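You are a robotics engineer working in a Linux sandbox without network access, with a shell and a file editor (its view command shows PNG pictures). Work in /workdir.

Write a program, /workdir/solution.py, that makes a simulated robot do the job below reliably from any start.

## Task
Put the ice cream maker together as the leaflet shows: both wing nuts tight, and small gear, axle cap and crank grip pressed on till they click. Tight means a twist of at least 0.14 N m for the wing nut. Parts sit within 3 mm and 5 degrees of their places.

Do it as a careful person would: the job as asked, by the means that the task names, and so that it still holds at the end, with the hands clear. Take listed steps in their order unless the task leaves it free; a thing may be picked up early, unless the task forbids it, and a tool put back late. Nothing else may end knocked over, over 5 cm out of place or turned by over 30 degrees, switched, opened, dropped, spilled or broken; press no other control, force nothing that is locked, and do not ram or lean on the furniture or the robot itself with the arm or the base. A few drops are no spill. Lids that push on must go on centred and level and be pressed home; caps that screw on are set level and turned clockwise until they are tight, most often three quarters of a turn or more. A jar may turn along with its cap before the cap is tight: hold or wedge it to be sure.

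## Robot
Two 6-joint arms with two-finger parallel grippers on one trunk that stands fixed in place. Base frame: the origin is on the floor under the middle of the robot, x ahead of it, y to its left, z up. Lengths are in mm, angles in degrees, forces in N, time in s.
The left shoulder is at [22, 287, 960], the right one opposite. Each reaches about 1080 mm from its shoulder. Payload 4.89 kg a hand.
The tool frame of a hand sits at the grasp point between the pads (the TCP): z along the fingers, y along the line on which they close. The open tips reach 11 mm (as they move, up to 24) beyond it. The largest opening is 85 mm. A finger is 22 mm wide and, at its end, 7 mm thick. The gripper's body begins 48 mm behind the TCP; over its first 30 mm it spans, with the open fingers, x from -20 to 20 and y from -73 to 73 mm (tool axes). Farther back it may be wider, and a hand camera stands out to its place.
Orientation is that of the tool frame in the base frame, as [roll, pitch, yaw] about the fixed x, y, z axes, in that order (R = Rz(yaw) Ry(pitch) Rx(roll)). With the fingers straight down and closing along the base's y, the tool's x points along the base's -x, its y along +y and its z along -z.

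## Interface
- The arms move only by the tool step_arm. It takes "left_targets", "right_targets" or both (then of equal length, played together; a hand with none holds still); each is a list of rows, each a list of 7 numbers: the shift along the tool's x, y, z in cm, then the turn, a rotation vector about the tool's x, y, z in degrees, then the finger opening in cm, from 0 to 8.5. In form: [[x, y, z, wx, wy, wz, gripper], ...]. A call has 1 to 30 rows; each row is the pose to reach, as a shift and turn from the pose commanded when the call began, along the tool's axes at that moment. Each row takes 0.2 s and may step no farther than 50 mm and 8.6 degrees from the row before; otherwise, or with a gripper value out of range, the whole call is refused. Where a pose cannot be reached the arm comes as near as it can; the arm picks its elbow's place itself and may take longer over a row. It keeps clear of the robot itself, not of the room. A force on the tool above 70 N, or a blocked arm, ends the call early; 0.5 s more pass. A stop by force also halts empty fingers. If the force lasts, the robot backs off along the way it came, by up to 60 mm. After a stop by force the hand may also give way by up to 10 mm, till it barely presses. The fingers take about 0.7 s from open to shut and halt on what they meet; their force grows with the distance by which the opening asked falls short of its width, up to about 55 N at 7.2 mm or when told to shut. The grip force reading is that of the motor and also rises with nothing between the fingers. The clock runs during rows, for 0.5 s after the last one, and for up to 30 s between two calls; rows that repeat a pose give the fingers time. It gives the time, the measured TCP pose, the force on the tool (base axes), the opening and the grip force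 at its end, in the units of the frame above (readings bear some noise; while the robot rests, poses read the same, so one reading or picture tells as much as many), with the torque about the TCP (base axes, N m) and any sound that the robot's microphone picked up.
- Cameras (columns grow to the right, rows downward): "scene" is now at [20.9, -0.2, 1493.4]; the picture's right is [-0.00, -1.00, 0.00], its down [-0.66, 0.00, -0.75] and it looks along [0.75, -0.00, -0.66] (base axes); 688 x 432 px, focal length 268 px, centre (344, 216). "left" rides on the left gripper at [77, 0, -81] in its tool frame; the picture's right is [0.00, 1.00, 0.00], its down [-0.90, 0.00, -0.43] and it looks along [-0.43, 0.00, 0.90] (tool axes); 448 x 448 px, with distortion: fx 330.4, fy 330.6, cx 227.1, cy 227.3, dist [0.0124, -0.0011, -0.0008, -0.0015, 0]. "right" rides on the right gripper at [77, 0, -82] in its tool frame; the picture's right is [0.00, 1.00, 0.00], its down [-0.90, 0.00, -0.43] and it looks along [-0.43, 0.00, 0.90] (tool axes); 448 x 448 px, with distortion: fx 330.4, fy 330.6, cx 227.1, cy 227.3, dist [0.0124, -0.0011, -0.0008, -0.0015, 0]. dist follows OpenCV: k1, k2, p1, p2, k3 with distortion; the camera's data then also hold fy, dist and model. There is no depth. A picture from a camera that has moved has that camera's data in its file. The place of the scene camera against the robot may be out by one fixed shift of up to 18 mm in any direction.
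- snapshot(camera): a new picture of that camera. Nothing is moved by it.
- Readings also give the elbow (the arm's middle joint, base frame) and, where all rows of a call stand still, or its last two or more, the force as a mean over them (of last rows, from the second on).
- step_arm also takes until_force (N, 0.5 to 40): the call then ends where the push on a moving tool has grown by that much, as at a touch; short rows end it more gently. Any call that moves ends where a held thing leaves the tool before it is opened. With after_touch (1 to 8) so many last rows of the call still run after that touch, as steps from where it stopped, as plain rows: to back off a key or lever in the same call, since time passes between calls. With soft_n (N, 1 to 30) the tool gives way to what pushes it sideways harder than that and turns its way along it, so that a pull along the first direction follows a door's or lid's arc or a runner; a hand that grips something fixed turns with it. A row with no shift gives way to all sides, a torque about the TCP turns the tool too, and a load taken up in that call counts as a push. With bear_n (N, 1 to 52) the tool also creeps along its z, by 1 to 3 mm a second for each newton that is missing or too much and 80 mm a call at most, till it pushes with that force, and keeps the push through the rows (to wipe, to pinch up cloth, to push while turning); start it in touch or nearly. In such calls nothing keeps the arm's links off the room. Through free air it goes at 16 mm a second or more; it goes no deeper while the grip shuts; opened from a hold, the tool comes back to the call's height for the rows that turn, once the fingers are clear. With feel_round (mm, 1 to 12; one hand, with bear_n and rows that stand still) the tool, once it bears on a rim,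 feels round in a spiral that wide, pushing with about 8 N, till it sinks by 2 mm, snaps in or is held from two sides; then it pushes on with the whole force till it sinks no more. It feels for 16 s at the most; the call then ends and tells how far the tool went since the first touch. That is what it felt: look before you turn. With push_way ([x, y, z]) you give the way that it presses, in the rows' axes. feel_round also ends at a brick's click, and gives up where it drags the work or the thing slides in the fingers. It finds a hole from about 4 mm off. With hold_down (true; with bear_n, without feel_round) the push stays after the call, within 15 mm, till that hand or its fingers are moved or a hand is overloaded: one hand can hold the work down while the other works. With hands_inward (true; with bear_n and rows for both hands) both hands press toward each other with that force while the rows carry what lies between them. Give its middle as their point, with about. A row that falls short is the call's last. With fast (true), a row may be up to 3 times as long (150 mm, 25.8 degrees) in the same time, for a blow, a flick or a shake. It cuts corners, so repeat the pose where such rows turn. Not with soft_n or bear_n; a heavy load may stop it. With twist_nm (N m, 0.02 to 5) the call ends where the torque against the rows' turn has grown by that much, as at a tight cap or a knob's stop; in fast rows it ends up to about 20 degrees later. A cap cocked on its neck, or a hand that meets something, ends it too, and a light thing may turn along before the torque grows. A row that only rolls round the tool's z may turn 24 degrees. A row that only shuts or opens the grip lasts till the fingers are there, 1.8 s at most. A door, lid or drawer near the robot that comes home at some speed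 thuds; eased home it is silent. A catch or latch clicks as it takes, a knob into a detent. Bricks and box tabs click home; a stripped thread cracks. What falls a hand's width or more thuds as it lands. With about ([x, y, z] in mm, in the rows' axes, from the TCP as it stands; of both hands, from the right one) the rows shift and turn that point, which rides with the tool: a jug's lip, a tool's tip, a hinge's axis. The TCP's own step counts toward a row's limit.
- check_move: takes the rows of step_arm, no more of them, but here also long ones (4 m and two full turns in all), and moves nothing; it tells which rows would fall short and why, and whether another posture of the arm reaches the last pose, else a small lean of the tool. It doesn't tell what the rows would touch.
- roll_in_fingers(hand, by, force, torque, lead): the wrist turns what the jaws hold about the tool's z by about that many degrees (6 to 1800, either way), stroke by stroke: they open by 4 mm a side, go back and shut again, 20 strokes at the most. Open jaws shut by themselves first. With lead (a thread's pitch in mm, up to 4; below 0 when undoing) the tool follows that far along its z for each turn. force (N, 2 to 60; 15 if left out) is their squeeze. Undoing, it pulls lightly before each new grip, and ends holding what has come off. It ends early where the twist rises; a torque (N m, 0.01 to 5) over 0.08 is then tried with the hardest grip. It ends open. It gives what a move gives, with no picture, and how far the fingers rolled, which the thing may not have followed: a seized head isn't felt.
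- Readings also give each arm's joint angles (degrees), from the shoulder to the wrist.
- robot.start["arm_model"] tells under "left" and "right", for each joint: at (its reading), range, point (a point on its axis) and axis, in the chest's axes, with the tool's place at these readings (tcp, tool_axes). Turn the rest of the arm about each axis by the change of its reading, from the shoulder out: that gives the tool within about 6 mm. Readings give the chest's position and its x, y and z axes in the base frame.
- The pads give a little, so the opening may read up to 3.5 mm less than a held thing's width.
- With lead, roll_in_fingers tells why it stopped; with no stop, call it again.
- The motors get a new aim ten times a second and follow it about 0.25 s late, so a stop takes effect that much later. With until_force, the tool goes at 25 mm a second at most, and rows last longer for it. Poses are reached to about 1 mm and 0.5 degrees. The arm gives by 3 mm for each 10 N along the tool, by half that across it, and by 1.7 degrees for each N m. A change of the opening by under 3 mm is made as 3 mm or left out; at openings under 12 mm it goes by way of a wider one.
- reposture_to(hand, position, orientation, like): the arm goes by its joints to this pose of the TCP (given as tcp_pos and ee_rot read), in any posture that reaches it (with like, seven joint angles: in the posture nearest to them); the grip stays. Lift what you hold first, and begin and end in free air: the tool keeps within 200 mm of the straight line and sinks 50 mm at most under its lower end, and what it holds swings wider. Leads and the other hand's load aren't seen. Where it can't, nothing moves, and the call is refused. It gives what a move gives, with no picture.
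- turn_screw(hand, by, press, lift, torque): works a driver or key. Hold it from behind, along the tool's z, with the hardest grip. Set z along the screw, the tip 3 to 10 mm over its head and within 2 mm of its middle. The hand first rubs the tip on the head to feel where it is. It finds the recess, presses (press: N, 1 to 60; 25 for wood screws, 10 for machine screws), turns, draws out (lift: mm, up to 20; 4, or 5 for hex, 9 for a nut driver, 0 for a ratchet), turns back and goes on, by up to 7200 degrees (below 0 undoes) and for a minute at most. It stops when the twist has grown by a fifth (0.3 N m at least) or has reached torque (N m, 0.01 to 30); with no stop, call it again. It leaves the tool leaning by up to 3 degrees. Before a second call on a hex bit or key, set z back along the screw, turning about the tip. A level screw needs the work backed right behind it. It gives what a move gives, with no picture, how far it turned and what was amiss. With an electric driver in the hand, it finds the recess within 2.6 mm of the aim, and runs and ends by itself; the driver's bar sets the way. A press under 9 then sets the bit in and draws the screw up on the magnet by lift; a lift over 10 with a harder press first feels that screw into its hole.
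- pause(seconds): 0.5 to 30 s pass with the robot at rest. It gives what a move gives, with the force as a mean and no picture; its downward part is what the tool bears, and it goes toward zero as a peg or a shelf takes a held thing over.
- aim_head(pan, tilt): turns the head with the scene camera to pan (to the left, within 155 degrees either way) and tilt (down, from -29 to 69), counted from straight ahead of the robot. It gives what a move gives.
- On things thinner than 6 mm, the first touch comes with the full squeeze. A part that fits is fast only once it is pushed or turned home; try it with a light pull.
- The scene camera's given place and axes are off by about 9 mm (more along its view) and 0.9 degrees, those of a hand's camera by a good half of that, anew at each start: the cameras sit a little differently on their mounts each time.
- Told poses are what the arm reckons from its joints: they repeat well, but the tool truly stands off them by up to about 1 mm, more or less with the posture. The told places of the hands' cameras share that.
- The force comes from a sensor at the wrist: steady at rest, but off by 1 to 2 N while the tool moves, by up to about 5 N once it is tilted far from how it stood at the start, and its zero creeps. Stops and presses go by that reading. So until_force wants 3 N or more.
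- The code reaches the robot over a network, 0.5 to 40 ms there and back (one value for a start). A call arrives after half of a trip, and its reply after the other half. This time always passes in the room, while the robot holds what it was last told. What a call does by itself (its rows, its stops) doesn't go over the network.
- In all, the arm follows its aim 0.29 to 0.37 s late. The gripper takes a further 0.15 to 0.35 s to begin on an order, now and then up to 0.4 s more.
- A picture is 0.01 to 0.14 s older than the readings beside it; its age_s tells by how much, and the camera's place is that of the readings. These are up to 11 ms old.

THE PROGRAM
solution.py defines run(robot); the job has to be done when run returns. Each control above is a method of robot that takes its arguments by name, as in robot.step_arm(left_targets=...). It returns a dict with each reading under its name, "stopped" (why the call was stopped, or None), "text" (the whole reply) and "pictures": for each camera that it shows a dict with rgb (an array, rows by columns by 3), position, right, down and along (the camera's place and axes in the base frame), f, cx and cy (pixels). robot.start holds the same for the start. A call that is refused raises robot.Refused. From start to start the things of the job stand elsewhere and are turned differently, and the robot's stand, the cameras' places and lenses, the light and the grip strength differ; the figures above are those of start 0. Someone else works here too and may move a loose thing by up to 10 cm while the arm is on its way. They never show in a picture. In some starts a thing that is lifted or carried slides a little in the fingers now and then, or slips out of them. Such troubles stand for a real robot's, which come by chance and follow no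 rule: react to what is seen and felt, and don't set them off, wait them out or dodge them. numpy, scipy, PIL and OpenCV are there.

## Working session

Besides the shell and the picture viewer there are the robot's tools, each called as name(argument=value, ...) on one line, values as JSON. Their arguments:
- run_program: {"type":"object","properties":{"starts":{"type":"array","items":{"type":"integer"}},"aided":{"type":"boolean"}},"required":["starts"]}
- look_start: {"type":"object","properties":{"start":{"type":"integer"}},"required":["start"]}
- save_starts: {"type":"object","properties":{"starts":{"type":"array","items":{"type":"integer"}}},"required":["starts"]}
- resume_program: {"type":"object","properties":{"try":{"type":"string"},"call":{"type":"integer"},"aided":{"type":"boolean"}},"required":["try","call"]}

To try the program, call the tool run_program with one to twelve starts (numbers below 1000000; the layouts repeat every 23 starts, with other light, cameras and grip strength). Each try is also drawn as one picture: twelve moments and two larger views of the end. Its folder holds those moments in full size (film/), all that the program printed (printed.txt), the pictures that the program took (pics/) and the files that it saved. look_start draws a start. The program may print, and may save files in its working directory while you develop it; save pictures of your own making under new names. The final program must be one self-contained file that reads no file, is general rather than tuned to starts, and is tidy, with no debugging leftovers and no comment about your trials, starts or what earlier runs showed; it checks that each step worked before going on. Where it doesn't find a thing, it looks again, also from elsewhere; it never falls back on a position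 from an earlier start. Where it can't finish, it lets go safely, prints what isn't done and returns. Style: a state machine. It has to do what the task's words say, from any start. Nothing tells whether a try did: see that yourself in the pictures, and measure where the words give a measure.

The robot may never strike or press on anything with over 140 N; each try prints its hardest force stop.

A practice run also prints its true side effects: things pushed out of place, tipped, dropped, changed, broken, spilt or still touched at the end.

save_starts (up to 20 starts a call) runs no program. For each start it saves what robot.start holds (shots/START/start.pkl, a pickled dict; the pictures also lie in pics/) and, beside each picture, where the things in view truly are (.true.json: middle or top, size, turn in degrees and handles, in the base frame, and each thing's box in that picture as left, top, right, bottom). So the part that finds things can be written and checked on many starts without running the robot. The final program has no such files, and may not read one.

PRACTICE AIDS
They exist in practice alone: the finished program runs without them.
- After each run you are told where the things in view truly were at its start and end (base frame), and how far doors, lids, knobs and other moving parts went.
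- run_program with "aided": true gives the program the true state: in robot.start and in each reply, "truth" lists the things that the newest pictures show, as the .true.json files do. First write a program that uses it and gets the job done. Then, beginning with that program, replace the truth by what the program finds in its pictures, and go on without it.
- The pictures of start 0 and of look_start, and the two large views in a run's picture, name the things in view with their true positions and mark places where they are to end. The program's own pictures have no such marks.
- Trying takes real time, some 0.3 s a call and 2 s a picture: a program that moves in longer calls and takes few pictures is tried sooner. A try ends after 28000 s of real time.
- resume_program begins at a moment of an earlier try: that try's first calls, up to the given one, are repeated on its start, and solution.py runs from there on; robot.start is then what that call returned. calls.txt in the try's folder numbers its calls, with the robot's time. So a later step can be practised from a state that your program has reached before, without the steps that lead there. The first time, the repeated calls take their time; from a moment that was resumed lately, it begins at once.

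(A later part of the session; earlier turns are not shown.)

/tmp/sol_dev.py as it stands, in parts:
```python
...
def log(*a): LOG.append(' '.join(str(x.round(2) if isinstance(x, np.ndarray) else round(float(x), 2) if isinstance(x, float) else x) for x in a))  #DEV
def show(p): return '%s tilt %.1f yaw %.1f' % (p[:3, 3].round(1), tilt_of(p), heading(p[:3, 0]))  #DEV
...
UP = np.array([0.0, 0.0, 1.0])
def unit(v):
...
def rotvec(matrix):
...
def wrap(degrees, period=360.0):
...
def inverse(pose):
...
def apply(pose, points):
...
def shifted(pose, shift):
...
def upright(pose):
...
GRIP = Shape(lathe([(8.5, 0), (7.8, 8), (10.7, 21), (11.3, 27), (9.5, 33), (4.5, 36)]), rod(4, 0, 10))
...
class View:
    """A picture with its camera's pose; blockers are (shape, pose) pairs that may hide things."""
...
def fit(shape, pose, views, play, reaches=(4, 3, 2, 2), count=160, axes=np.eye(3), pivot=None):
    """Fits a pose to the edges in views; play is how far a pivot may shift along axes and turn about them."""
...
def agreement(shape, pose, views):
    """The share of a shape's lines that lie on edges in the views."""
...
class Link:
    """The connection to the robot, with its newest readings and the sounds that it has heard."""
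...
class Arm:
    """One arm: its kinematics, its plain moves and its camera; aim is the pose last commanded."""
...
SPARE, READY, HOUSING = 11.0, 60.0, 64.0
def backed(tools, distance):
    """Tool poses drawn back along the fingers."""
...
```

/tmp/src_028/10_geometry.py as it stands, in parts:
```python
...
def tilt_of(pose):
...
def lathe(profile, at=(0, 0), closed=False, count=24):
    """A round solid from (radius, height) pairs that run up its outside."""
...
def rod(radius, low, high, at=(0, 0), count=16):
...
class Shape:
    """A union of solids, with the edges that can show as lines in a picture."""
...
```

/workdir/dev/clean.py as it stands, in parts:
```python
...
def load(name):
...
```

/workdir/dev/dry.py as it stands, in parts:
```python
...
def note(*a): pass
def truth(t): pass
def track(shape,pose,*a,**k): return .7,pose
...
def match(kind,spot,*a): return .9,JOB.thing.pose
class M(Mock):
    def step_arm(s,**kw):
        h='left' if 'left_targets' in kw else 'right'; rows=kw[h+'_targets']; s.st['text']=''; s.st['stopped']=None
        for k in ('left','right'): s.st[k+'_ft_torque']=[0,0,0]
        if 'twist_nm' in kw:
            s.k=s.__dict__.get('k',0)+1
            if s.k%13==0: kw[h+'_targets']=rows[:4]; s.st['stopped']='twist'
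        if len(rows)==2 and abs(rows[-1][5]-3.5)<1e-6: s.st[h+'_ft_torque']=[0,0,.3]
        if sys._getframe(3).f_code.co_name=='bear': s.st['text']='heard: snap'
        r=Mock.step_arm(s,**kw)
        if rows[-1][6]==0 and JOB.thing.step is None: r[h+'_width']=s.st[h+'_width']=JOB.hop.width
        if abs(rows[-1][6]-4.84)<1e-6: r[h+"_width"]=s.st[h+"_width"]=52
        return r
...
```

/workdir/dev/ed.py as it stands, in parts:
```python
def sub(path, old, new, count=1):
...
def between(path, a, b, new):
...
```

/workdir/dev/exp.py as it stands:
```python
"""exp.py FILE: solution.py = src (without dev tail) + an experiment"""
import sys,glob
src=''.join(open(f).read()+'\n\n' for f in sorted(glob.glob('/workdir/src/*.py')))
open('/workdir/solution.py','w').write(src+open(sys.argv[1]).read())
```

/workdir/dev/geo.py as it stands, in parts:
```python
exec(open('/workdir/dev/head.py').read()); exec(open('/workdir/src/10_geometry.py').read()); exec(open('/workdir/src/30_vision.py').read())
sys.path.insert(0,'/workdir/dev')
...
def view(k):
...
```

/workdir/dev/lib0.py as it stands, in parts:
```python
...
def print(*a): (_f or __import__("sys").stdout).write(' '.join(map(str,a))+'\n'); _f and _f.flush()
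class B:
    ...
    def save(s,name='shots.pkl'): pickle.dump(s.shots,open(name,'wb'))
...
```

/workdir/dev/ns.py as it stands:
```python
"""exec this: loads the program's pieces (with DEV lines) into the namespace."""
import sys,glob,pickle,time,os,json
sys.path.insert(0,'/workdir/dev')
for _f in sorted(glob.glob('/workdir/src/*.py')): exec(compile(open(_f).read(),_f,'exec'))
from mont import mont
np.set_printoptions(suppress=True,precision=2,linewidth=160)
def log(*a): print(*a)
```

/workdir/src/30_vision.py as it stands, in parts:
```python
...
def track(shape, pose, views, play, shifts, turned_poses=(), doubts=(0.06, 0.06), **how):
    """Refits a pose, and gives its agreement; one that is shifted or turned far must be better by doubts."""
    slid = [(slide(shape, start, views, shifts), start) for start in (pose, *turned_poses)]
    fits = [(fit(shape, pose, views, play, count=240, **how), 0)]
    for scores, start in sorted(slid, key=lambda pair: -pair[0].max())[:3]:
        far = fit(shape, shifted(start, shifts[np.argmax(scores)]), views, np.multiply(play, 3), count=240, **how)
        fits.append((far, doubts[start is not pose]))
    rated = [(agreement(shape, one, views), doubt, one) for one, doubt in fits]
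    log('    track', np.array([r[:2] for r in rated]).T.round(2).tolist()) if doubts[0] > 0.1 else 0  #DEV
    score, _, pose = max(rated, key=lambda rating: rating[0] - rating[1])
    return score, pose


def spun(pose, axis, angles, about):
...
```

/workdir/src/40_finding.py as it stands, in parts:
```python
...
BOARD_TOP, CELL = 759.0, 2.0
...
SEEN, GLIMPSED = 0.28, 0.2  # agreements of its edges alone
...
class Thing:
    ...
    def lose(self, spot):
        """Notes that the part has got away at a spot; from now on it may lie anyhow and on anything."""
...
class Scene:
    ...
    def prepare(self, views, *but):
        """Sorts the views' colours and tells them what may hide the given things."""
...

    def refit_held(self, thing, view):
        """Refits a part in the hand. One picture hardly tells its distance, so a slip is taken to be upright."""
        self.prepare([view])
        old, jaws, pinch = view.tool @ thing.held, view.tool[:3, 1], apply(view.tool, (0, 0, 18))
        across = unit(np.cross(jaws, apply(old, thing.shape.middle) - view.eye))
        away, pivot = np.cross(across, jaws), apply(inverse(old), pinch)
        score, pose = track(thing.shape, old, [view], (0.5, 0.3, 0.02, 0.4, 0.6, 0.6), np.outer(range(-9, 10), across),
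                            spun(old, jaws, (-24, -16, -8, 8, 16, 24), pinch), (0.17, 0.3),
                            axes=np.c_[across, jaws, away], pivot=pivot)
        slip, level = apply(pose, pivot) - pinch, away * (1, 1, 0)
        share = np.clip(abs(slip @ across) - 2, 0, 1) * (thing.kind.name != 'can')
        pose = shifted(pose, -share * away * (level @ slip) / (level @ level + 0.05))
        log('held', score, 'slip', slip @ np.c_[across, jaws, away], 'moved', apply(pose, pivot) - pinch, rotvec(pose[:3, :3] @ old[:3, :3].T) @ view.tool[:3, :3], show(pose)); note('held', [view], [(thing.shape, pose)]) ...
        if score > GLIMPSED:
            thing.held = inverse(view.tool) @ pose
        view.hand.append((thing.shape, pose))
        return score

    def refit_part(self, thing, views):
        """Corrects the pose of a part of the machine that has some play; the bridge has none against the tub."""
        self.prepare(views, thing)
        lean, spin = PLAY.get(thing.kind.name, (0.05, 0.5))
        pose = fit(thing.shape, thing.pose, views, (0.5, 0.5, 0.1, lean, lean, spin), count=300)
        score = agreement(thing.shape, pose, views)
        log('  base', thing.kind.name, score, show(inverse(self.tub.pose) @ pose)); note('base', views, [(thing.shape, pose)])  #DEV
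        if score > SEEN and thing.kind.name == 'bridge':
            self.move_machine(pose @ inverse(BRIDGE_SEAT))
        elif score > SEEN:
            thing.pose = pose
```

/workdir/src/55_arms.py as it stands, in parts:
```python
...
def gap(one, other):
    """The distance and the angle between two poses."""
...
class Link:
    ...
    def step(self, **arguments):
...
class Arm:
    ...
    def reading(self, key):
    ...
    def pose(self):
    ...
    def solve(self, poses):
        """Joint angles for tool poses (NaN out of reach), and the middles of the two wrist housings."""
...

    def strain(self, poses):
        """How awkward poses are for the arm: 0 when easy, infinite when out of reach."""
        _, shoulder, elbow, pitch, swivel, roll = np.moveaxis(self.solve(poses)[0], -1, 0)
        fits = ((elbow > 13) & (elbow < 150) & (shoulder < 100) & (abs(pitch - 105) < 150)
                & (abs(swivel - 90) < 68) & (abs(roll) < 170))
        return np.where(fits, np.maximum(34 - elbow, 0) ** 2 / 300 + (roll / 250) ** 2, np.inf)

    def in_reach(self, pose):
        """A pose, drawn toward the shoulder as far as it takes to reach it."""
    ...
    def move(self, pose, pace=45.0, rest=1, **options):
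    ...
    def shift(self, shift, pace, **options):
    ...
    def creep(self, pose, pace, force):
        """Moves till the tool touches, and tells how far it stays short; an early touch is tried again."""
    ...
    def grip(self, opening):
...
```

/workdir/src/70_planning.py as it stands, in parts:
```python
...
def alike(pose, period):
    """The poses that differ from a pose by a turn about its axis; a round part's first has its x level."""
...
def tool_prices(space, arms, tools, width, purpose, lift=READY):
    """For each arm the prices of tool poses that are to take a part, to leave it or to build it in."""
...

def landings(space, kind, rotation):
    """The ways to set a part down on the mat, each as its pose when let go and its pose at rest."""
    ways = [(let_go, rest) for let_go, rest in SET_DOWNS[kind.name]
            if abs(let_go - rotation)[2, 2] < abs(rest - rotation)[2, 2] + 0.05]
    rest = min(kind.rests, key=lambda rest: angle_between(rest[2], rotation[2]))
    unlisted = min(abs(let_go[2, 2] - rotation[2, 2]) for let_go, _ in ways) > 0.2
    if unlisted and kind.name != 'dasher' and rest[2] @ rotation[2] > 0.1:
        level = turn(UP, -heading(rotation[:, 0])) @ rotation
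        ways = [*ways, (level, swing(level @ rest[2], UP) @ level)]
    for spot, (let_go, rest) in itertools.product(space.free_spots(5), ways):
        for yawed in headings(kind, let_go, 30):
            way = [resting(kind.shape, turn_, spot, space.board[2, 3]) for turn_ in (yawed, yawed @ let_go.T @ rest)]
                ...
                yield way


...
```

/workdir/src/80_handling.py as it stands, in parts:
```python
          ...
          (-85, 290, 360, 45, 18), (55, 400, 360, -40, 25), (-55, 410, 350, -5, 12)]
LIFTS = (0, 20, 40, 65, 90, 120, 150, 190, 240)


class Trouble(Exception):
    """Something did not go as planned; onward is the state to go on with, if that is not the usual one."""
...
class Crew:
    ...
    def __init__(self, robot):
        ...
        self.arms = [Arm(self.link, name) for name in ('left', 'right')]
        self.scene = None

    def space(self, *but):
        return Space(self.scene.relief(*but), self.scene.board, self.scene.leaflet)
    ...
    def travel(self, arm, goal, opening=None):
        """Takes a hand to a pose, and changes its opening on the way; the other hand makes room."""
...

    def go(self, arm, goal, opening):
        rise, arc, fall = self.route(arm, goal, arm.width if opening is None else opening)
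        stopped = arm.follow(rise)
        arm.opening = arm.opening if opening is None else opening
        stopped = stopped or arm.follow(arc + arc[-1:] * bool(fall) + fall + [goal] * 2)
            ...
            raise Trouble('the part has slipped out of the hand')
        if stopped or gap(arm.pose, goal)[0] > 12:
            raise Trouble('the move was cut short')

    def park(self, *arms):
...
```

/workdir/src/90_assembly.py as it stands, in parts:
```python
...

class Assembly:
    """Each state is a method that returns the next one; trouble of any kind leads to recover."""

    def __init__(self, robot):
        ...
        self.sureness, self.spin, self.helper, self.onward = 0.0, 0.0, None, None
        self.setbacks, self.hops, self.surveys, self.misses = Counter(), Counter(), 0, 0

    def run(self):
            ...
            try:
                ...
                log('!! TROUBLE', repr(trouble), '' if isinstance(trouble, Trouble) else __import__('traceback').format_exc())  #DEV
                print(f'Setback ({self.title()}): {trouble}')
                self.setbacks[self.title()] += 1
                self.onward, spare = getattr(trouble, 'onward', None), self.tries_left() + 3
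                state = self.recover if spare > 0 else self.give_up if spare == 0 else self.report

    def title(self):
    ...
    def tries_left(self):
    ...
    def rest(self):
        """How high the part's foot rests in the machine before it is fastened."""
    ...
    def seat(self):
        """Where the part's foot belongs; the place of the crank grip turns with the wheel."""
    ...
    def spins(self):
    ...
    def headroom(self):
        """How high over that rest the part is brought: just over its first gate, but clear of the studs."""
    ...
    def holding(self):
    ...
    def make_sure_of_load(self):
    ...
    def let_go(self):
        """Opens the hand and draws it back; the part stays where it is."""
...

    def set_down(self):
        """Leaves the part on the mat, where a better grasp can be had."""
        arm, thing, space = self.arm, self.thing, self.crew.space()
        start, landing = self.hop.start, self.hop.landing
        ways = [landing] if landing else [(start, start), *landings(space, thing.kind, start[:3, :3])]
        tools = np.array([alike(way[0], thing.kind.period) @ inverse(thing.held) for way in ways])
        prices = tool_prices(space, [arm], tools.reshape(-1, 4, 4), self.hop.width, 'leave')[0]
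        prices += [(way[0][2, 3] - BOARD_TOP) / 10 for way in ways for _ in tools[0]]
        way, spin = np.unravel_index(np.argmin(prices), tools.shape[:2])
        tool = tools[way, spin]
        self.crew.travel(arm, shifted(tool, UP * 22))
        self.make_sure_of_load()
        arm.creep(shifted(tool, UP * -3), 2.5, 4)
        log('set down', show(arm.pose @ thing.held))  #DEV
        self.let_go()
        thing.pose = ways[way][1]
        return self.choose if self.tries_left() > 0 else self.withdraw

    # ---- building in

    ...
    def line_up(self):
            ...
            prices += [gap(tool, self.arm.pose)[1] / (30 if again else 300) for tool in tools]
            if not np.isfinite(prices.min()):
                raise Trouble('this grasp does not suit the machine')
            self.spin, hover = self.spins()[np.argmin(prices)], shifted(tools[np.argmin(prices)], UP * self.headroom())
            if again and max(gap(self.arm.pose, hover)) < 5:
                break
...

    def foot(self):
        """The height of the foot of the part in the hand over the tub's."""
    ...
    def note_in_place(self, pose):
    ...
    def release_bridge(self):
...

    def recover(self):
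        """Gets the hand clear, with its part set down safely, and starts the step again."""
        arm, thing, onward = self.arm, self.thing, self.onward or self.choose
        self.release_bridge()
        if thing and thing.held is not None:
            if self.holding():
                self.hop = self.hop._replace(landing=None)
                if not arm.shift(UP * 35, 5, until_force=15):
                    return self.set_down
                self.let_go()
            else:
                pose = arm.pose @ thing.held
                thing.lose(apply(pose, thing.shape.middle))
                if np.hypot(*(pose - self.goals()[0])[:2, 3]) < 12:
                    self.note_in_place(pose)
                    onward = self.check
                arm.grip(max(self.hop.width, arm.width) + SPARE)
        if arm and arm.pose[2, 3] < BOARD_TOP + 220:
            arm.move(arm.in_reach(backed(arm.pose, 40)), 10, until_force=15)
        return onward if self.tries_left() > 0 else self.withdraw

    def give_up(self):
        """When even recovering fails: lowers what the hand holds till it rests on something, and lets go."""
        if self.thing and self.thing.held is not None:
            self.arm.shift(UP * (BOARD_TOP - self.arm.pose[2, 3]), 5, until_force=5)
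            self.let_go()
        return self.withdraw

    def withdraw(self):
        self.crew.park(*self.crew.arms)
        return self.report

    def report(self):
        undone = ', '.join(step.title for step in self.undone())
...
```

```bash
cd /workdir && python3 - <<'E'
exec(open('dev/ed.py').read())
A='90_assembly.py'
sub(A,'''        self.setbacks, self.hops, self.surveys, self.misses = Counter(), Counter(), 0, 0
''','''        self.setbacks, self.hops, self.surveys, self.misses, self.given_up = Counter(), Counter(), 0, 0, False
''')
sub(A,'''                self.onward, spare = getattr(trouble, 'onward', None), self.tries_left() + 3
                state = self.recover if spare > 0 else self.give_up if spare == 0 else self.report
''','''                self.onward, hopeful = getattr(trouble, 'onward', None), self.tries_left() > -3 and self.crew.sound()
                state = self.report if self.given_up else self.recover if hopeful else self.give_up
''')
between(A,'    def set_down(self):','    # ---- building in','''    def set_down(self):
        """Leaves the part on the mat: as planned, where a better grasp can be had, or after trouble anyhow."""
        arm, thing, hop, space = self.arm, self.thing, self.hop, self.crew.space()
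        ways = [hop.landing] if hop.landing else list(landings(space, thing.kind, hop.start[:3, :3], anyhow=True))
        poses = np.array([alike(way[0], thing.kind.period) for way in ways])
        tools = poses.reshape(-1, 4, 4) @ (hop.grasp if hop.landing else inverse(thing.held))
        prices = tool_prices(space, [arm], tools, hop.width, 'leave')[0]
        way, spin = np.unravel_index(cheapest(prices, 'there is no place to set the part down'), poses.shape[:2])
        tool = poses[way, spin] @ inverse(thing.held)
        self.crew.travel(arm, shifted(tool, UP * 22))
        self.make_sure_of_load()
        arm.creep(shifted(tool, UP * -3), 2.5, 4)
        log('set down', show(arm.pose @ thing.held))  #DEV
        self.let_go()
        thing.pose = ways[way][1]
        return self.choose if self.tries_left() > 0 else self.withdraw

''')
sub(A,'''            if not np.isfinite(prices.min()):
                raise Trouble('this grasp does not suit the machine')
            self.spin, hover = self.spins()[np.argmin(prices)], shifted(tools[np.argmin(prices)], UP * self.headroom())
''','''            best = cheapest(prices, 'this grasp does not suit the machine')
            self.spin, hover = self.spins()[best], shifted(tools[best], UP * self.headroom())
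''')
sub(A,'''        if not np.isfinite(prices.min()):
            raise Trouble('no hand gets there')
        tool = tools[np.argmin(prices)]
''','''        tool = tools[cheapest(prices, 'no hand gets there')]
''')
sub(A,'''        if not np.isfinite(prices.min()):
            raise Trouble('no hand gets there')
        hand, best = np.unravel_index(np.argmin(prices), prices.shape)
''','''        hand, best = np.unravel_index(cheapest(prices, 'no hand gets there'), prices.shape)
''')
sub(A,'''class Assembly:''','''def cheapest(prices, complaint):
    """Which choice has the least price; it is trouble if none is possible."""
    if not np.isfinite(prices).any():
        raise Trouble(complaint)
    return np.argmin(prices)


class Assembly:''')
between(A,'    def recover(self):','    def withdraw(self):','''    def recover(self):
        """Gets the hand clear and starts the step again; its part is set down, unless the machine holds it safely."""
        arm, thing, onward = self.arm, self.thing, self.onward or self.choose
        self.release_bridge()
        if thing and thing.held is not None:
            pose, self.hop = arm.pose @ thing.held, self.hop._replace(landing=None)
            in_machine = np.hypot(*(pose - self.seat())[:2, 3]) < 12
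            if not self.holding():
                thing.lose(apply(pose, thing.shape.middle))
                arm.grip(max(self.hop.width, arm.width) + SPARE)
            elif in_machine and self.foot() < max(self.step.gates[0][1] - 6, 60):
                self.let_go()
            elif arm.shift(UP * 35, 5, until_force=15):
                self.let_go()
            else:
                return self.set_down
            if in_machine:
                self.note_in_place(pose)
                onward = self.check
        if arm and arm.pose[2, 3] < BOARD_TOP + 220:
            arm.move(arm.in_reach(backed(arm.pose, 40)), 10, until_force=15)
        return onward if self.tries_left() > 0 else self.withdraw

    def give_up(self):
        """When even recovering fails: lowers what the hand holds till it rests on something, and lets go."""
        self.given_up = True
        self.release_bridge()
        if self.thing and self.thing.held is not None:
            self.arm.shift(UP * (BOARD_TOP - self.arm.pose[2, 3]), 5, until_force=5)
            self.let_go()
        return self.withdraw

''')
P='70_planning.py'
sub(P,'''def landings(space, kind, rotation):
    """The ways to set a part down on the mat, each as its pose when let go and its pose at rest."""''','''def landings(space, kind, rotation, anyhow=False):
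    """The ways to set a part down on the mat, each as its pose when let go and its pose at rest.

    Unless it stands as unsteadily as the dasher, it may also be left the way up that it was taken.
    """''')
sub(P,"if unlisted and kind.name != 'dasher' and","if unlisted and (anyhow or kind.name != 'dasher') and")
H='80_handling.py'
sub(H,'''        self.scene = None

    def space''','''        self.scene, self.knocks = None, 0

    def sound(self):
        """Whether the arms still move as planned, so that it is safe to travel on."""
        return self.knocks < MOST_KNOCKS and all(arm.in_usual_posture() for arm in self.arms)

    def space''')
sub(H,"LIFTS = (0, 20, 40, 65, 90, 120, 150, 190, 240)\n","LIFTS = (0, 20, 40, 65, 90, 120, 150, 190, 240)\nMOST_KNOCKS = 4\n")
sub(H,'''    def go(self, arm, goal, opening):
''','''    def go(self, arm, goal, opening):
        if not self.sound() or goal[2, 2] > -0.2:
            raise Trouble('the move would not be safe')
''')
sub(H,'''        if stopped or gap(arm.pose, goal)[0] > 12:
''','''        if stopped or gap(arm.pose, goal)[0] > 12:
            self.knocks += 1
''')
M='55_arms.py'
sub(M,'''    def strain(self, poses):''','''    def in_usual_posture(self):
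        """Whether the joints stand as the kinematics here have them for the tool's pose."""
        errors = wrap(np.delete(self.reading('joint angles'), 2) - self.solve(self.pose)[0])
        if np.nanmax(abs(errors)) > 6: log('POSTURE', self.name, errors)  #DEV
        return not np.any(abs(errors) > 45)

    def strain(self, poses):''')
E
grep -n "argmin\|argmax" src/[6-9]*.py | cut -c1-170; cat dev/mock.py | head -40
```

```text
src/60_space.py:88:            chosen.append(spots[np.argmax(score)])
src/70_planning.py:176:    end, arm, grasp = np.unravel_index(np.argmin(totals), totals.shape)
src/70_planning.py:177:    start = starts[np.argmin(take[arm, :, grasp])]
src/80_handling.py:110:            best = np.argmin(prices + abs(arm.solve(tools)[0][:, 5] - arm.solve(arm.pose)[0][5]) / 150)
src/90_assembly.py:17:    return np.argmax(chances(spots) @ ((1 + dot(holes, holes)) ** -2 * np.prod(1 - chances(misses), axis=0)))
src/90_assembly.py:24:    return np.argmin(prices)
src/90_assembly.py:370:        fork = forks[np.argmin(np.minimum(arm.strain(frame(self.fork_point()) @ forks), 99) + 80 * forks[:, 2, 2])]
"""Kinematics-only stand-in for dry runs."""
import sys,pickle,copy,runpy,os,numpy as np
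sys.path.insert(0,'/workdir/dev')
from scipy.spatial.transform import Rotation as Rot
from lib0 import ik,rpy
from truth import truth
class Mock:
    class Refused(Exception): pass
    def __init__(s,n):
        s.start=pickle.load(open(f'/workdir/shots/{n}/start.pkl','rb')); s.start['truth']=truth(n); s.st=dict(s.start); s.n=0
    def reply(s): s.n+=1; r=dict(s.st); r['pictures']={}; return r
    def step_arm(s,left_targets=None,right_targets=None,**kw):
        for h,rows in (('left',left_targets),('right',right_targets)):
            if rows is None: continue
            assert 1<=len(rows)<=30
            p0=np.array(s.st[h+'_tcp_pos']); R0=rpy(s.st[h+'_ee_rot']); pp,RR=p0,R0
            for r in rows:
                p=p0+R0@np.array(r[:3])*10; R=R0@Rot.from_rotvec(r[3:6],degrees=True).as_matrix()
                w=Rot.from_matrix(RR.T@R).as_rotvec(degrees=True)
                assert kw.get("fast") or np.linalg.norm(p-pp)<=50.01 and (np.linalg.norm(w)<=8.6 or (np.hypot(*w[:2])<1e-3 and abs(w[2])<=24)) and 0<=r[6]<=8.5,(r,w)
                q=ik(h,p,R)
                if q is None or abs(q[5])>175: print('MOCK unreachable',h,p.round(),q)
                pp,RR=p,R
            s.st[h+'_tcp_pos']=list(p.round(1).tolist()); s.st[h+'_ee_rot']=Rot.from_matrix(R).as_euler('xyz',degrees=True).round(1).tolist(); s.st[h+'_width']=r[6]*10
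            s.st['time']=round(s.st['time']+.2*len(rows)+.5,1)
        return s.reply()
    def snapshot(s,camera): s.n+=1; return {'stopped':None,'text':'','pictures':{camera:s.start['pictures'][camera]},'truth':s.start['truth']}
    def __getattr__(s,k): return lambda **kw: s.reply()
if __name__=='__main__':
    m=Mock(int(sys.argv[1])); os.makedirs('/tmp/mock',exist_ok=True); os.chdir('/tmp/mock')
    runpy.run_path('/workdir/solution.py')['run'](m); print('calls',m.n,'time',m.st['time'])
```

```bash
cd /workdir; (time python3 dev/t_slide.py /tmp/slide1.pkl '028*' '029*' '031*' > /tmp/s1.log 2>&1 &) ; time python3 dev/t_slide.py /tmp/slide2.pkl '032*' '035*' '038*' '048*'; sleep 20; ls -la /tmp/slide*.pkl
```

```text
-rw-r--r-- 1 agent agent 130014 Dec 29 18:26 /tmp/slide1.pkl
-rw-r--r-- 1 agent agent 108374 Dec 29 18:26 /tmp/slide2.pkl
real	0m41.576s
user	0m40.504s
sys	0m0.184s

real	0m50.399s
user	0m49.036s
sys	0m0.200s
```

```bash
cd /workdir && python3 - <<'E'
import pickle,numpy as np
D=pickle.load(open('/tmp/slide1.pkl','rb'))+pickle.load(open('/tmp/slide2.pkl','rb'))
DS=np.array([15,12,9,6,3,0,-3,-6,-9,-12,-15])
for name in sorted({d[0] for d in D}):
    R=np.array([d[4] for d in D if d[0]==name]); out=[]
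    for k,s in ((5,0),(4,3),(3,6),(2,9),(1,12)):
        res=[]
        for r in R:
            c=[(r[k],0)]+[(r[k+j]-0.9/(3*j),3*j) for j in (2,3,4,5) if k+j<11]
            res.append(max(c)[1])
        res=np.array(res); out.append('%d: ok %2d%% over %d'%(s,100*np.mean(abs(res-s)<=3*(s>0)) ,np.sum(res>s+3*(s>0))))
    print('%-7s %3d'%(name,len(R)),' | '.join(out))
E
```

```text
bridge   67 0: ok 100% over 0 | 3: ok 100% over 0 | 6: ok 88% over 0 | 9: ok 98% over 0 | 12: ok 97% over 0
bush     63 0: ok 100% over 0 | 3: ok 98% over 1 | 6: ok 92% over 1 | 9: ok 98% over 1 | 12: ok 100% over 0
can     137 0: ok 100% over 0 | 3: ok 99% over 1 | 6: ok 27% over 4 | 9: ok 78% over 6 | 12: ok 97% over 0
cap      60 0: ok 100% over 0 | 3: ok 81% over 11 | 6: ok 68% over 3 | 9: ok 98% over 0 | 12: ok 100% over 0
cover    68 0: ok 100% over 0 | 3: ok 100% over 0 | 6: ok 80% over 0 | 9: ok 98% over 0 | 12: ok 100% over 0
dasher  130 0: ok 100% over 0 | 3: ok 100% over 0 | 6: ok  3% over 0 | 9: ok 36% over 4 | 12: ok 75% over 0
gear     57 0: ok 100% over 0 | 3: ok 100% over 0 | 6: ok 94% over 0 | 9: ok 100% over 0 | 12: ok 100% over 0
grip     58 0: ok 93% over 4 | 3: ok 91% over 5 | 6: ok 25% over 15 | 9: ok 53% over 22 | 12: ok 91% over 0
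nut     149 0: ok 100% over 0 | 3: ok 99% over 1 | 6: ok 81% over 2 | 9: ok 91% over 1 | 12: ok 92% over 0
spacer   59 0: ok 100% over 0 | 3: ok 98% over 1 | 6: ok 89% over 2 | 9: ok 98% over 1 | 12: ok 100% over 0
wheel    60 0: ok 100% over 0 | 3: ok 100% over 0 | 6: ok 93% over 0 | 9: ok 96% over 0 | 12: ok 98% over 0
```

```bash
cd /workdir && python3 - <<'E'
import pickle,numpy as np
np.set_printoptions(precision=2,suppress=True,linewidth=200)
D=pickle.load(open('/tmp/slide1.pkl','rb'))+pickle.load(open('/tmp/slide2.pkl','rb'))
for d in D:
    r=np.array(d[4])
    if max(r[7:]-0.9/np.array([6,9,12,15]))>r[5]-0.03: print(d[:3],round(d[3],2),r)
for name in sorted({d[0] for d in D}):
    R=np.array([d[4] for d in D if d[0]==name]); out=[]
    for k,s in ((5,0),(4,3),(3,6),(2,9),(1,12)):
        res=[]
        for r in R:
            c=[(r[k],0)]+[(r[k+j]-0.05-0.7/(3*j),3*j) for j in (2,3,4,5) if k+j<11]
            res.append(max(c)[1])
        res=np.array(res); out.append('%d: ok %2d%% over %d'%(s,100*np.mean(abs(res-s)<=3*(s>0)) ,np.sum(res>s+3*(s>0))))
    print('%-7s %3d'%(name,len(R)),' | '.join(out))
E
```

```text
('grip', '028_start164', '138') 0.05 [0.27 0.27 0.25 0.29 0.22 0.2  0.26 0.28 0.25 0.23 0.24]
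('grip', '028_start176', '112') 0.07 [0.24 0.26 0.25 0.33 0.41 0.34 0.36 0.45 0.42 0.38 0.33]
('grip', '029_start182', '103') 0.04 [0.23 0.23 0.25 0.27 0.27 0.27 0.28 0.28 0.36 0.39 0.49]
('nut', '029_start187', '39') 0.35 [0.34 0.35 0.34 0.27 0.35 0.34 0.32 0.22 0.44 0.4  0.18]
('grip', '031_start213', '121') 0.06 [0.31 0.25 0.29 0.29 0.32 0.34 0.36 0.39 0.41 0.48 0.54]
('grip', '031_start219', '100') 0.03 [0.16 0.31 0.36 0.49 0.59 0.35 0.46 0.56 0.38 0.34 0.32]
('bush', '032_start232', '92') 0.23 [0.23 0.21 0.22 0.31 0.41 0.42 0.52 0.56 0.27 0.24 0.19]
('can', '032_start236', '20') 0.3 [0.14 0.15 0.15 0.15 0.13 0.12 0.12 0.13 0.13 0.15 0.16]
('grip', '035_start254', '255') 0.05 [0.26 0.27 0.25 0.26 0.21 0.26 0.3  0.32 0.33 0.37 0.49]
bridge   67 0: ok 100% over 0 | 3: ok 100% over 0 | 6: ok 88% over 0 | 9: ok 97% over 0 | 12: ok 97% over 0
bush     63 0: ok 100% over 0 | 3: ok 98% over 1 | 6: ok 87% over 1 | 9: ok 98% over 1 | 12: ok 100% over 0
can     137 0: ok 100% over 0 | 3: ok 100% over 0 | 6: ok 18% over 0 | 9: ok 67% over 3 | 12: ok 87% over 0
cap      60 0: ok 100% over 0 | 3: ok 85% over 9 | 6: ok 68% over 1 | 9: ok 95% over 0 | 12: ok 98% over 0
cover    68 0: ok 100% over 0 | 3: ok 100% over 0 | 6: ok 77% over 0 | 9: ok 98% over 0 | 12: ok 100% over 0
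dasher  130 0: ok 100% over 0 | 3: ok 100% over 0 | 6: ok  3% over 0 | 9: ok 25% over 0 | 12: ok 47% over 0
gear     57 0: ok 100% over 0 | 3: ok 100% over 0 | 6: ok 94% over 0 | 9: ok 100% over 0 | 12: ok 100% over 0
grip     58 0: ok 93% over 4 | 3: ok 94% over 3 | 6: ok 25% over 9 | 9: ok 56% over 16 | 12: ok 89% over 0
nut     149 0: ok 100% over 0 | 3: ok 100% over 0 | 6: ok 77% over 1 | 9: ok 90% over 0 | 12: ok 91% over 0
spacer   59 0: ok 100% over 0 | 3: ok 100% over 0 | 6: ok 79% over 2 | 9: ok 98% over 1 | 12: ok 100% over 0
wheel    60 0: ok 100% over 0 | 3: ok 100% over 0 | 6: ok 91% over 0 | 9: ok 96% over 0 | 12: ok 98% over 0
```

```bash
cd /workdir && cat dev/notes.py; for x in "029_start182 103" "031_start213 121" "035_start254 255" "028_start164 138"; do set -- $x; grep -A1 "^held.*#$2$" runs/$1/log.txt | cut -c1-260; python3 dev/notes.py $1 $2 >/dev/null; cp /tmp/n.png /tmp/n_$2.png; done; python3 - <<'E'
from PIL import Image
ims=[Image.open('/tmp/n_%d.png'%k) for k in (103,121,255,138)]
print(ims[0].size)
w=min(i.size[1] for i in ims)
im=Image.new('RGB',(4*w,w))
for k,i in enumerate(ims): im.paste(i.crop((0,0,w,w)),(k*w,0))
im.save('/tmp/n.png')
E
```

```text
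"""notes.py RUN k k k ...: overlays of noted fits -> /tmp/n.png"""
exec(open('/workdir/dev/ns.py').read())
run=sorted(glob.glob('/workdir/runs/%s*'%sys.argv[1]))[-1]; N=pickle.load(open(run+'/notes.pkl','rb'))
PIC=dict(zip([int(l.split()[0]) for l in open(run+'/calls.txt') if 'snapshot' in l],sorted([f for f in glob.glob(run+'/pics/*.png') if '/000_' not in f],key=lambda f:int(os.path.basename(f).split('_')[0]))))
def shp(v,f): return Shape((v.astype(float),f.astype(int)))
def view_of(n,pose,tool,hand):
    f=PIC[n[0]][:-4]; j=json.load(open(f+'.json')); j=j.get('camera',j)
    pic=dict(j,rgb=cv2.imread(f+'.png')[...,::-1]); 
    if 'f' not in pic: pic['f']=pic['fx']
    return View(pic,pose,tool,[(shp(v,f_),p) for v,f_,p in hand])
def draw(v,items,size=400,pad=14,dots=True):
    P=np.vstack([v.outline(sh,po,500)[1] for sh,po in items])
    if len(P): c=(P.min(0)+P.max(0))/2; r=(P.max(0)-P.min(0)).max()/2+pad
    else: c,r=np.array([224,224]),224
    if os.environ.get('FULL'): c,r=np.array([224,224]),224
    sc=size/2/r; M=np.array([[-sc,0,size/2+sc*c[0]],[0,-sc,size/2+sc*c[1]]])
    im=cv2.warpAffine(np.ascontiguousarray(v.picture['rgb'][...,::-1]),M,(size,size),flags=cv2.INTER_CUBIC)
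    if dots:
        for p in P@M[:,:2].T+M[:,2]: cv2.circle(im,tuple(np.round(p).astype(int)),1 if sc>4 else 0,(255,0,255),-1)
    return im
if __name__=='__main__' and len(sys.argv)>2:
    ims=[]; S=int(os.environ.get('S',380))
    for k in sys.argv[2:]:
        _,tag,views,items=N[int(k)]
        for vw in views:
            im=draw(view_of(*vw),[(shp(v,f),p) for v,f,p in items],S); cv2.putText(im,'%s %s c%d'%(k,tag,vw[0][0]),(4,16),0,.55,(0,255,255),1); ims.append(im)
    c=min(len(ims),int(os.environ.get('C',4))); ims+=[0*ims[0]]*(-len(ims)%c)
    cv2.imwrite('/tmp/n.png',np.vstack([np.hstack(ims[i:i+c]) for i in range(0,len(ims),c)]))
held 0.25 slip [0.47 0.92 0.  ] moved [-0.2  -1.01  0.01] [-0.09 -0.03  0.17] [992.1 -13.  923.9] tilt 0.1 yaw 141.4 #103
    truth crank grip [992.0, -11.0, 942.0] yaw -174.0 tilt 1 z [924.0, 960.0]; ice cream maker tub [903.0, 0.0, 824.0] yaw -99.0 tilt 0 z [759.0, 889.0]
held 0.34 slip [0.63 0.12 0.  ] moved [ 0.46 -0.45  0.03] [-0.02 -0.01  0.04] [993.4  54.3 923. ] tilt 0.1 yaw 146.2 #121
    truth crank grip [993.0, 57.0, 944.0] yaw 119.0 tilt 2 z [926.0, 962.0]; ice cream maker tub [905.0, 61.0, 824.0] yaw -93.0 tilt 0 z [759.0, 889.0]
held 0.22 slip [-0.19 -0.07 -0.  ] moved [-0.2  -0.03 -0.01] [-0.01  0.02 -0.01] [930.9  16.5 923.8] tilt 0.2 yaw -148.9 #255
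    truth crank grip [930.0, 16.0, 939.0] yaw -128.0 tilt 3 z [920.0, 958.0]; ice cream maker tub [844.0, 15.0, 824.0] yaw -89.0 tilt 0 z [759.0, 889.0]
held 0.19 slip [ 0.34 -0.14  0.  ] moved [0.14 0.34 0.02] [ 0.03 -0.02 -0.04] [980.  -46.5 922.7] tilt 0.1 yaw -134.6 #138
    truth crank grip [980.0, -47.0, 941.0] yaw -108.0 tilt 1 z [923.0, 959.0]; ice cream maker tub [891.0, -49.0, 824.0] yaw -90.0 tilt 0 z [759.0, 889.0]
(380, 380)
```

View /tmp/n.png

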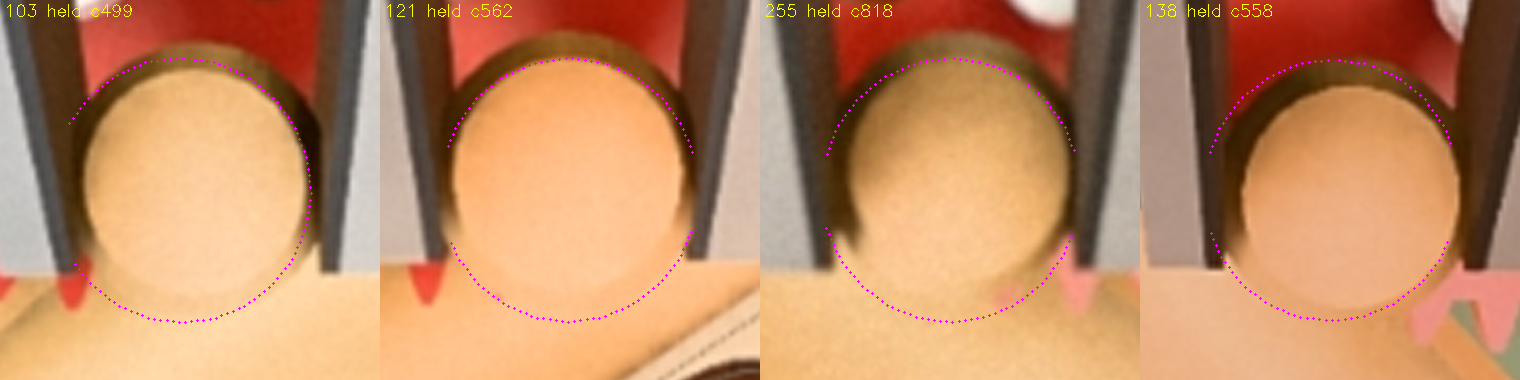

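```bash
cd /workdir && sed -n 75,150p src/10_geometry.py; cat > dev/t_grip.py <<'E'
exec(open('/workdir/dev/ns.py').read())
import re
def shp(v,f): return Shape((v.astype(float),f.astype(int)))
body=lathe([(8.5, 0), (7.8, 8), (10.7, 21), (11.3, 27), (9.5, 33), (4.5, 36)])
SH={'old':GRIP}
for r,z in ((9.5,33),(9.2,33.3),(9.8,32.2),(8.9,33.5)): SH['%s,%s'%(r,z)]=Shape(body,rod(4,0,10),rod(r,z-3,z))
res={}
for g in sys.argv[1:]:
  for run in sorted(glob.glob('/workdir/runs/%s'%g)):
    if not os.path.exists(run+'/notes.pkl'): continue
    N=pickle.load(open(run+'/notes.pkl','rb'))
    PIC=dict(zip([int(l.split()[0]) for l in open(run+'/calls.txt') if 'snapshot' in l],sorted([f for f in glob.glob(run+'/pics/*.png') if '/000_' not in f],key=lambda f:int(os.path.basename(f).split('_')[0]))))
    for _,tag,views,items in N:
        if items[0][0].shape!=GRIP.vertices.shape or abs(items[0][0]-GRIP.vertices).max()>.01 or tag=='offer': continue
        pose=items[0][2]; V=[]
        for num,cam,tool,hand in views:
            f=PIC[num[0]][:-4]; pic=dict(json.load(open(f+'.json')),rgb=cv2.imread(f+'.png')[...,::-1])
            V.append(View(pic,cam,tool,[(shp(v,f_),p) for v,f_,p in hand[:1]]))
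        row=[]
        for k,s in SH.items():
            best=max((agreement(s,p,V),i) for i,d in enumerate(([0,0,0],[1,0,0],[-1,0,0],[0,1,0],[0,-1,0]) if tag=='held' else ([0,0,0],)) for p in [fit(s,shifted(pose,d),V,(1,1,.1,.4,.4,.4),count=240)])
            row.append(best[0])
        res.setdefault((tag,tilt_of(pose)>45),[]).append(row)
print(list(SH))
for k,v in res.items(): v=np.array(v); print(k,len(v),'med',np.median(v,0).round(2),'p10',np.percentile(v,10,axis=0).round(2),'min',v.min(0).round(2))
E
python3 dev/t_grip.py '028*' '029*' '031*' '032*' '038*'
```

```text
    a = np.arange(count) * 2 * np.pi / count
    return radius * np.c_[np.cos(a), np.sin(a)]


def loft(rings, closed=False):
    """Vertices and triangles of the skin over rings of equally many points."""
    rings = np.asarray(rings, float)
    count, n = rings.shape[:2]
    i, j = np.arange(n), (np.arange(n) + 1) % n
    faces = []
    for k in range(count if closed else count - 1):
        a, b = k * n, (k + 1) % count * n
        faces += [np.c_[a + i, a + j, b + j], np.c_[a + i, b + j, b + i]]
    vertices = rings.reshape(-1, 3)
    if not closed:
        low, top = np.full(n, len(vertices)), (count - 1) * n
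        faces += [np.c_[low, j, i], np.c_[low + 1, top + i, top + j]]
        vertices = np.vstack([vertices, rings[0].mean(0), rings[-1].mean(0)])
    return vertices, np.vstack(faces)


def lathe(profile, at=(0, 0), closed=False, count=24):
    """A round solid from (radius, height) pairs that run up its outside."""
    return loft([np.c_[circle(r, count) + at, np.full(count, z)] for r, z in profile], closed)


def rod(radius, low, high, at=(0, 0), count=16):
    return lathe([(radius, low), (radius, high)], at, count=count)


def prism(outline, low, high, hub=None):
    """A solid over a counter-clockwise outline that is star-shaped about the hub or its mean."""
    vertices, faces = loft([np.c_[outline, np.full(len(outline), z)] for z in (low, high)])
    if hub is not None:
        vertices[-2:, :2] = hub
    return vertices, faces


def box(x, y, z):
    (x0, x1), (y0, y1) = sorted(x), sorted(y)
    return prism([(x0, y0), (x1, y0), (x1, y1), (x0, y1)], *z)


def placed(solid, pose):
    return apply(pose, solid[0]), solid[1]


class Shape:
    """A union of solids, with the edges that can show as lines in a picture."""

    def __init__(self, *solids):
        starts = np.cumsum([0] + [len(v) for v, _ in solids])
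        self.vertices = np.vstack([v for v, _ in solids])
        self.faces = np.vstack([f + s for (_, f), s in zip(solids, starts)])
        a, b, c = self.vertices[self.faces.T]
        self.normals = unit(np.cross(b - a, c - a))
        pairs = np.sort(np.vstack([self.faces[:, k] for k in ([0, 1], [1, 2], [2, 0])]), axis=1)
        order = np.lexsort(pairs.T)
        sides = (order % len(self.faces)).reshape(-1, 2)
        bend = np.einsum('ij,ij->i', *self.normals[sides.T])
        bent = bend < 0.9999
        self.edges, self.sides, self.sharp = pairs[order[::2]][bent], sides[bent], bend[bent] < 0.72
        self.middle = (self.vertices.min(0) + self.vertices.max(0)) / 2
        self.radius = np.linalg.norm(self.vertices - self.middle, axis=1).max()

    def skin(self, count=None):
        """Points spread over the surface, by default one to each square millimetre."""
        a, b, c = self.vertices[self.faces.T]
        area = np.cumsum(np.linalg.norm(np.cross(b - a, c - a), axis=1) / 2)
        k = np.arange(count or int(area[-1])) + 0.5
        face = np.searchsorted(area, k * area[-1] / len(k))
        out, across = np.sqrt(k * 0.7548777 % 1)[:, None], (k * 0.5698403 % 1)[:, None]
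        return a[face] + out * (b - a)[face] + out * across * (c - b)[face]

    def facing(self, eye):
        return np.einsum('ij,ij->i', self.normals, eye - self.vertices[self.faces[:, 0]]) > 0
['old', '9.5,33', '9.2,33.3', '9.8,32.2', '8.9,33.5']
('look', np.True_) 55 med [0.48 0.44 0.45 0.41 0.46] p10 [0.41 0.37 0.38 0.35 0.39] min [0.37 0.32 0.35 0.3  0.37]
('ready', np.True_) 55 med [0.47 0.44 0.49 0.38 0.48] p10 [0.38 0.38 0.42 0.31 0.4 ] min [0.34 0.32 0.38 0.27 0.37]
('held', np.False_) 51 med [0.44 0.44 0.49 0.39 0.4 ] p10 [0.34 0.37 0.4  0.3  0.34] min [0.31 0.34 0.23 0.28 0.22]
('check', np.False_) 97 med [0.49 0.41 0.45 0.4  0.46] p10 [0.41 0.34 0.36 0.33 0.37] min [0.37 0.29 0.28 0.3  0.28]
('look', np.False_) 7 med [0.41 0.38 0.4  0.34 0.39] p10 [0.36 0.33 0.34 0.29 0.34] min [0.31 0.29 0.29 0.25 0.29]
('ready', np.False_) 7 med [0.49 0.47 0.48 0.41 0.44] p10 [0.44 0.41 0.42 0.36 0.38] min [0.41 0.35 0.35 0.33 0.34]
```

```bash
cd /workdir && python3 - <<'E'
exec(open('dev/ed.py').read())
F='40_finding.py'
between(F,'    def refit_held(self, thing, view):','    def refit_part(self','''    def refit_held(self, thing, view):
        """Refits a part in the hand. One picture hardly tells its distance, so a slip is taken to be upright.

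        A slide along the line of sight shows only in the part's size, of which the round grip tells too little.
        """
        self.prepare([view])
        shape, old, jaws, pinch = thing.shape, view.tool @ thing.held, view.tool[:3, 1], apply(view.tool, (0, 0, 18))
        across = unit(np.cross(jaws, apply(old, shape.middle) - view.eye))
        away, pivot, play = np.cross(across, jaws), apply(inverse(old), pinch), (0.5, 0.3, 0.02, 0.4, 0.6, 0.6)
        how = dict(axes=np.c_[across, jaws, away], pivot=pivot)
        score, pose = track(shape, old, [view], play, np.outer(range(-9, 10), across),
                            spun(old, jaws, (-24, -16, -8, 8, 16, 24), pinch), (0.17, 0.3), **how)
        slip, level = apply(pose, pivot) - pinch, away * (1, 1, 0)
        share = np.clip(abs(slip @ across) - 2, 0, 1) * (thing.kind.name != 'can')
        rated = [(score, 0, shifted(pose, -share * away * (level @ slip) / (level @ level + 0.05)))]
        for depth in (6, 9, 12, 15) * (thing.kind.name != 'grip'):
            sunk = fit(shape, shifted(old, UP * -depth), [view], play, count=240, **how)
            rated.append((agreement(shape, sunk, [view]), 0.05 + 0.7 / depth, sunk))
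        score, pose = best_rated(rated)
        log('held', score, 'slip', slip @ np.c_[across, jaws, away], 'moved', apply(pose, pivot) - pinch, rotvec(pose[:3, :3] @ old[:3, :3].T) @ view.tool[:3, :3], show(pose), np.array([r[0] for r in rated])); note('held', [view], [(thing.shape, pose)]); truth(thing)  #DEV
        if score > GLIMPSED:
            thing.held = inverse(view.tool) @ pose
        view.hand.append((shape, pose))
        return score

''')
V='30_vision.py'
sub(V,'''    score, _, pose = max(rated, key=lambda rating: rating[0] - rating[1])
    return score, pose
''','''    return best_rated(rated)


def best_rated(rated):
    """The agreement and the pose of the best of some (agreement, doubt, pose)."""
    score, _, pose = max(rated, key=lambda rating: rating[0] - rating[1])
    return score, pose
''')
sub('90_assembly.py',"""            print(f'Setback""","""            print(f'Setback""")
E
grep -n "joint" dev/mock.py dev/dry.py; python3 - <<'E'
s=open('/workdir/dev/dry.py').read()
s=s.replace("class M(Mock):","Arm.in_usual_posture=lambda s:True\nclass M(Mock):")
open('/workdir/dev/dry.py','w').write(s)
E
python3 dev/build.py; python3 dev/dry.py 3 | grep -v "^The\|^Setback"; python3 - <<'E'
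exec(open('/workdir/dev/ns.py').read())
for n in range(0,23,4):
    st=pickle.load(open('/workdir/shots/%d/start.pkl'%n,'rb'))
    class R: start=st
    L=Link(R)
    for h in('left','right'):
        a=Arm(L,h); print(n,h,wrap(np.delete(a.reading('joint angles'),2)-a.solve(a.pose)[0]).round(1),a.in_usual_posture())
E
```

```text
2137 lines
3 time 822.8 calls 438 cpu 30 hops 14 []
0 left [-0.  -0.1  0.1  0.1  0.  -0. ] True
0 right [-0.   0.  -0.  -0.   0.   0.1] True
4 left [ 0.  -0.   0.   0.1  0.   0. ] True
4 right [-0.  -0.   0.1  0.   0.  -0. ] True
8 left [ 0.   0.  -0.1 -0.1 -0.   0. ] True
8 right [-0.   0.1 -0.   0.   0.  -0. ] True
12 left [-0.1 -0.  -0.   0.1  0.   0. ] True
12 right [-0.   0.  -0.1  0.1  0.  -0. ] True
16 left [ 0.  -0.1  0.   0.   0.   0. ] True
16 right [-0.  -0.1  0.1  0.   0.  -0. ] True
20 left [0. 0. 0. 0. 0. 0.] True
20 right [-0. -0.  0. -0.  0. -0.] True
```

```bash
cd /workdir && cat > dev/x3.py <<'E'
MOST_SETBACKS = 7
_rng, _did = [], set()
def rng(job):
    if not _rng: _rng.append(np.random.default_rng(int(abs(job.scene.board[:2, 3]).sum() * 1000)))
    return _rng[0]
_track, _lift = track, [0]
def track(shape, pose, views, play, *a, **k):
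    score, pose = _track(shape, pose, views, play, *a, **k)
    if play == (2, 2, 0.15, 0.7, 0.7, 2): pose, _lift[0] = shifted(pose, UP * _lift[0]), 0
    return score, pose
_pick = Assembly.pick
def pick(self):
    t, name = self.thing, self.step.name
    _lift[0] = 0
    if not self.hop.landing and tilt_of(t.pose) < 20 and self.step.title not in _did and rng(self).random() < (0.9 if name == 'dasher' else 0.6):
        _did.add(self.step.title)
        most = dict(can=8, dasher=12, cover=4.5, bridge=12 if self.hop.width < 12 else 4, nut=3.5, bush=5, spacer=4.5, gear=5, wheel=9, cap=6.5, grip=8)[name]
        _lift[0] = most * rng(self).uniform(0.7, 1)
        log('INJECT slide', name, _lift[0])
    return _pick(self)
Assembly.pick = pick
_insert = Assembly.insert
def insert(self):
    if (self.step.title, 1) not in _did and rng(self).random() < (0.4 if self.step.name == 'dasher' else 0.12):
        _did.add((self.step.title, 1)); log('INJECT trouble', self.step.name)
        raise Trouble('test')
    return _insert(self)
Assembly.insert = insert
E
python3 dev/exp.py dev/x3.py && python3 -c "
import ast;ast.parse(open('solution.py').read())"
```

```text
(no output)
```

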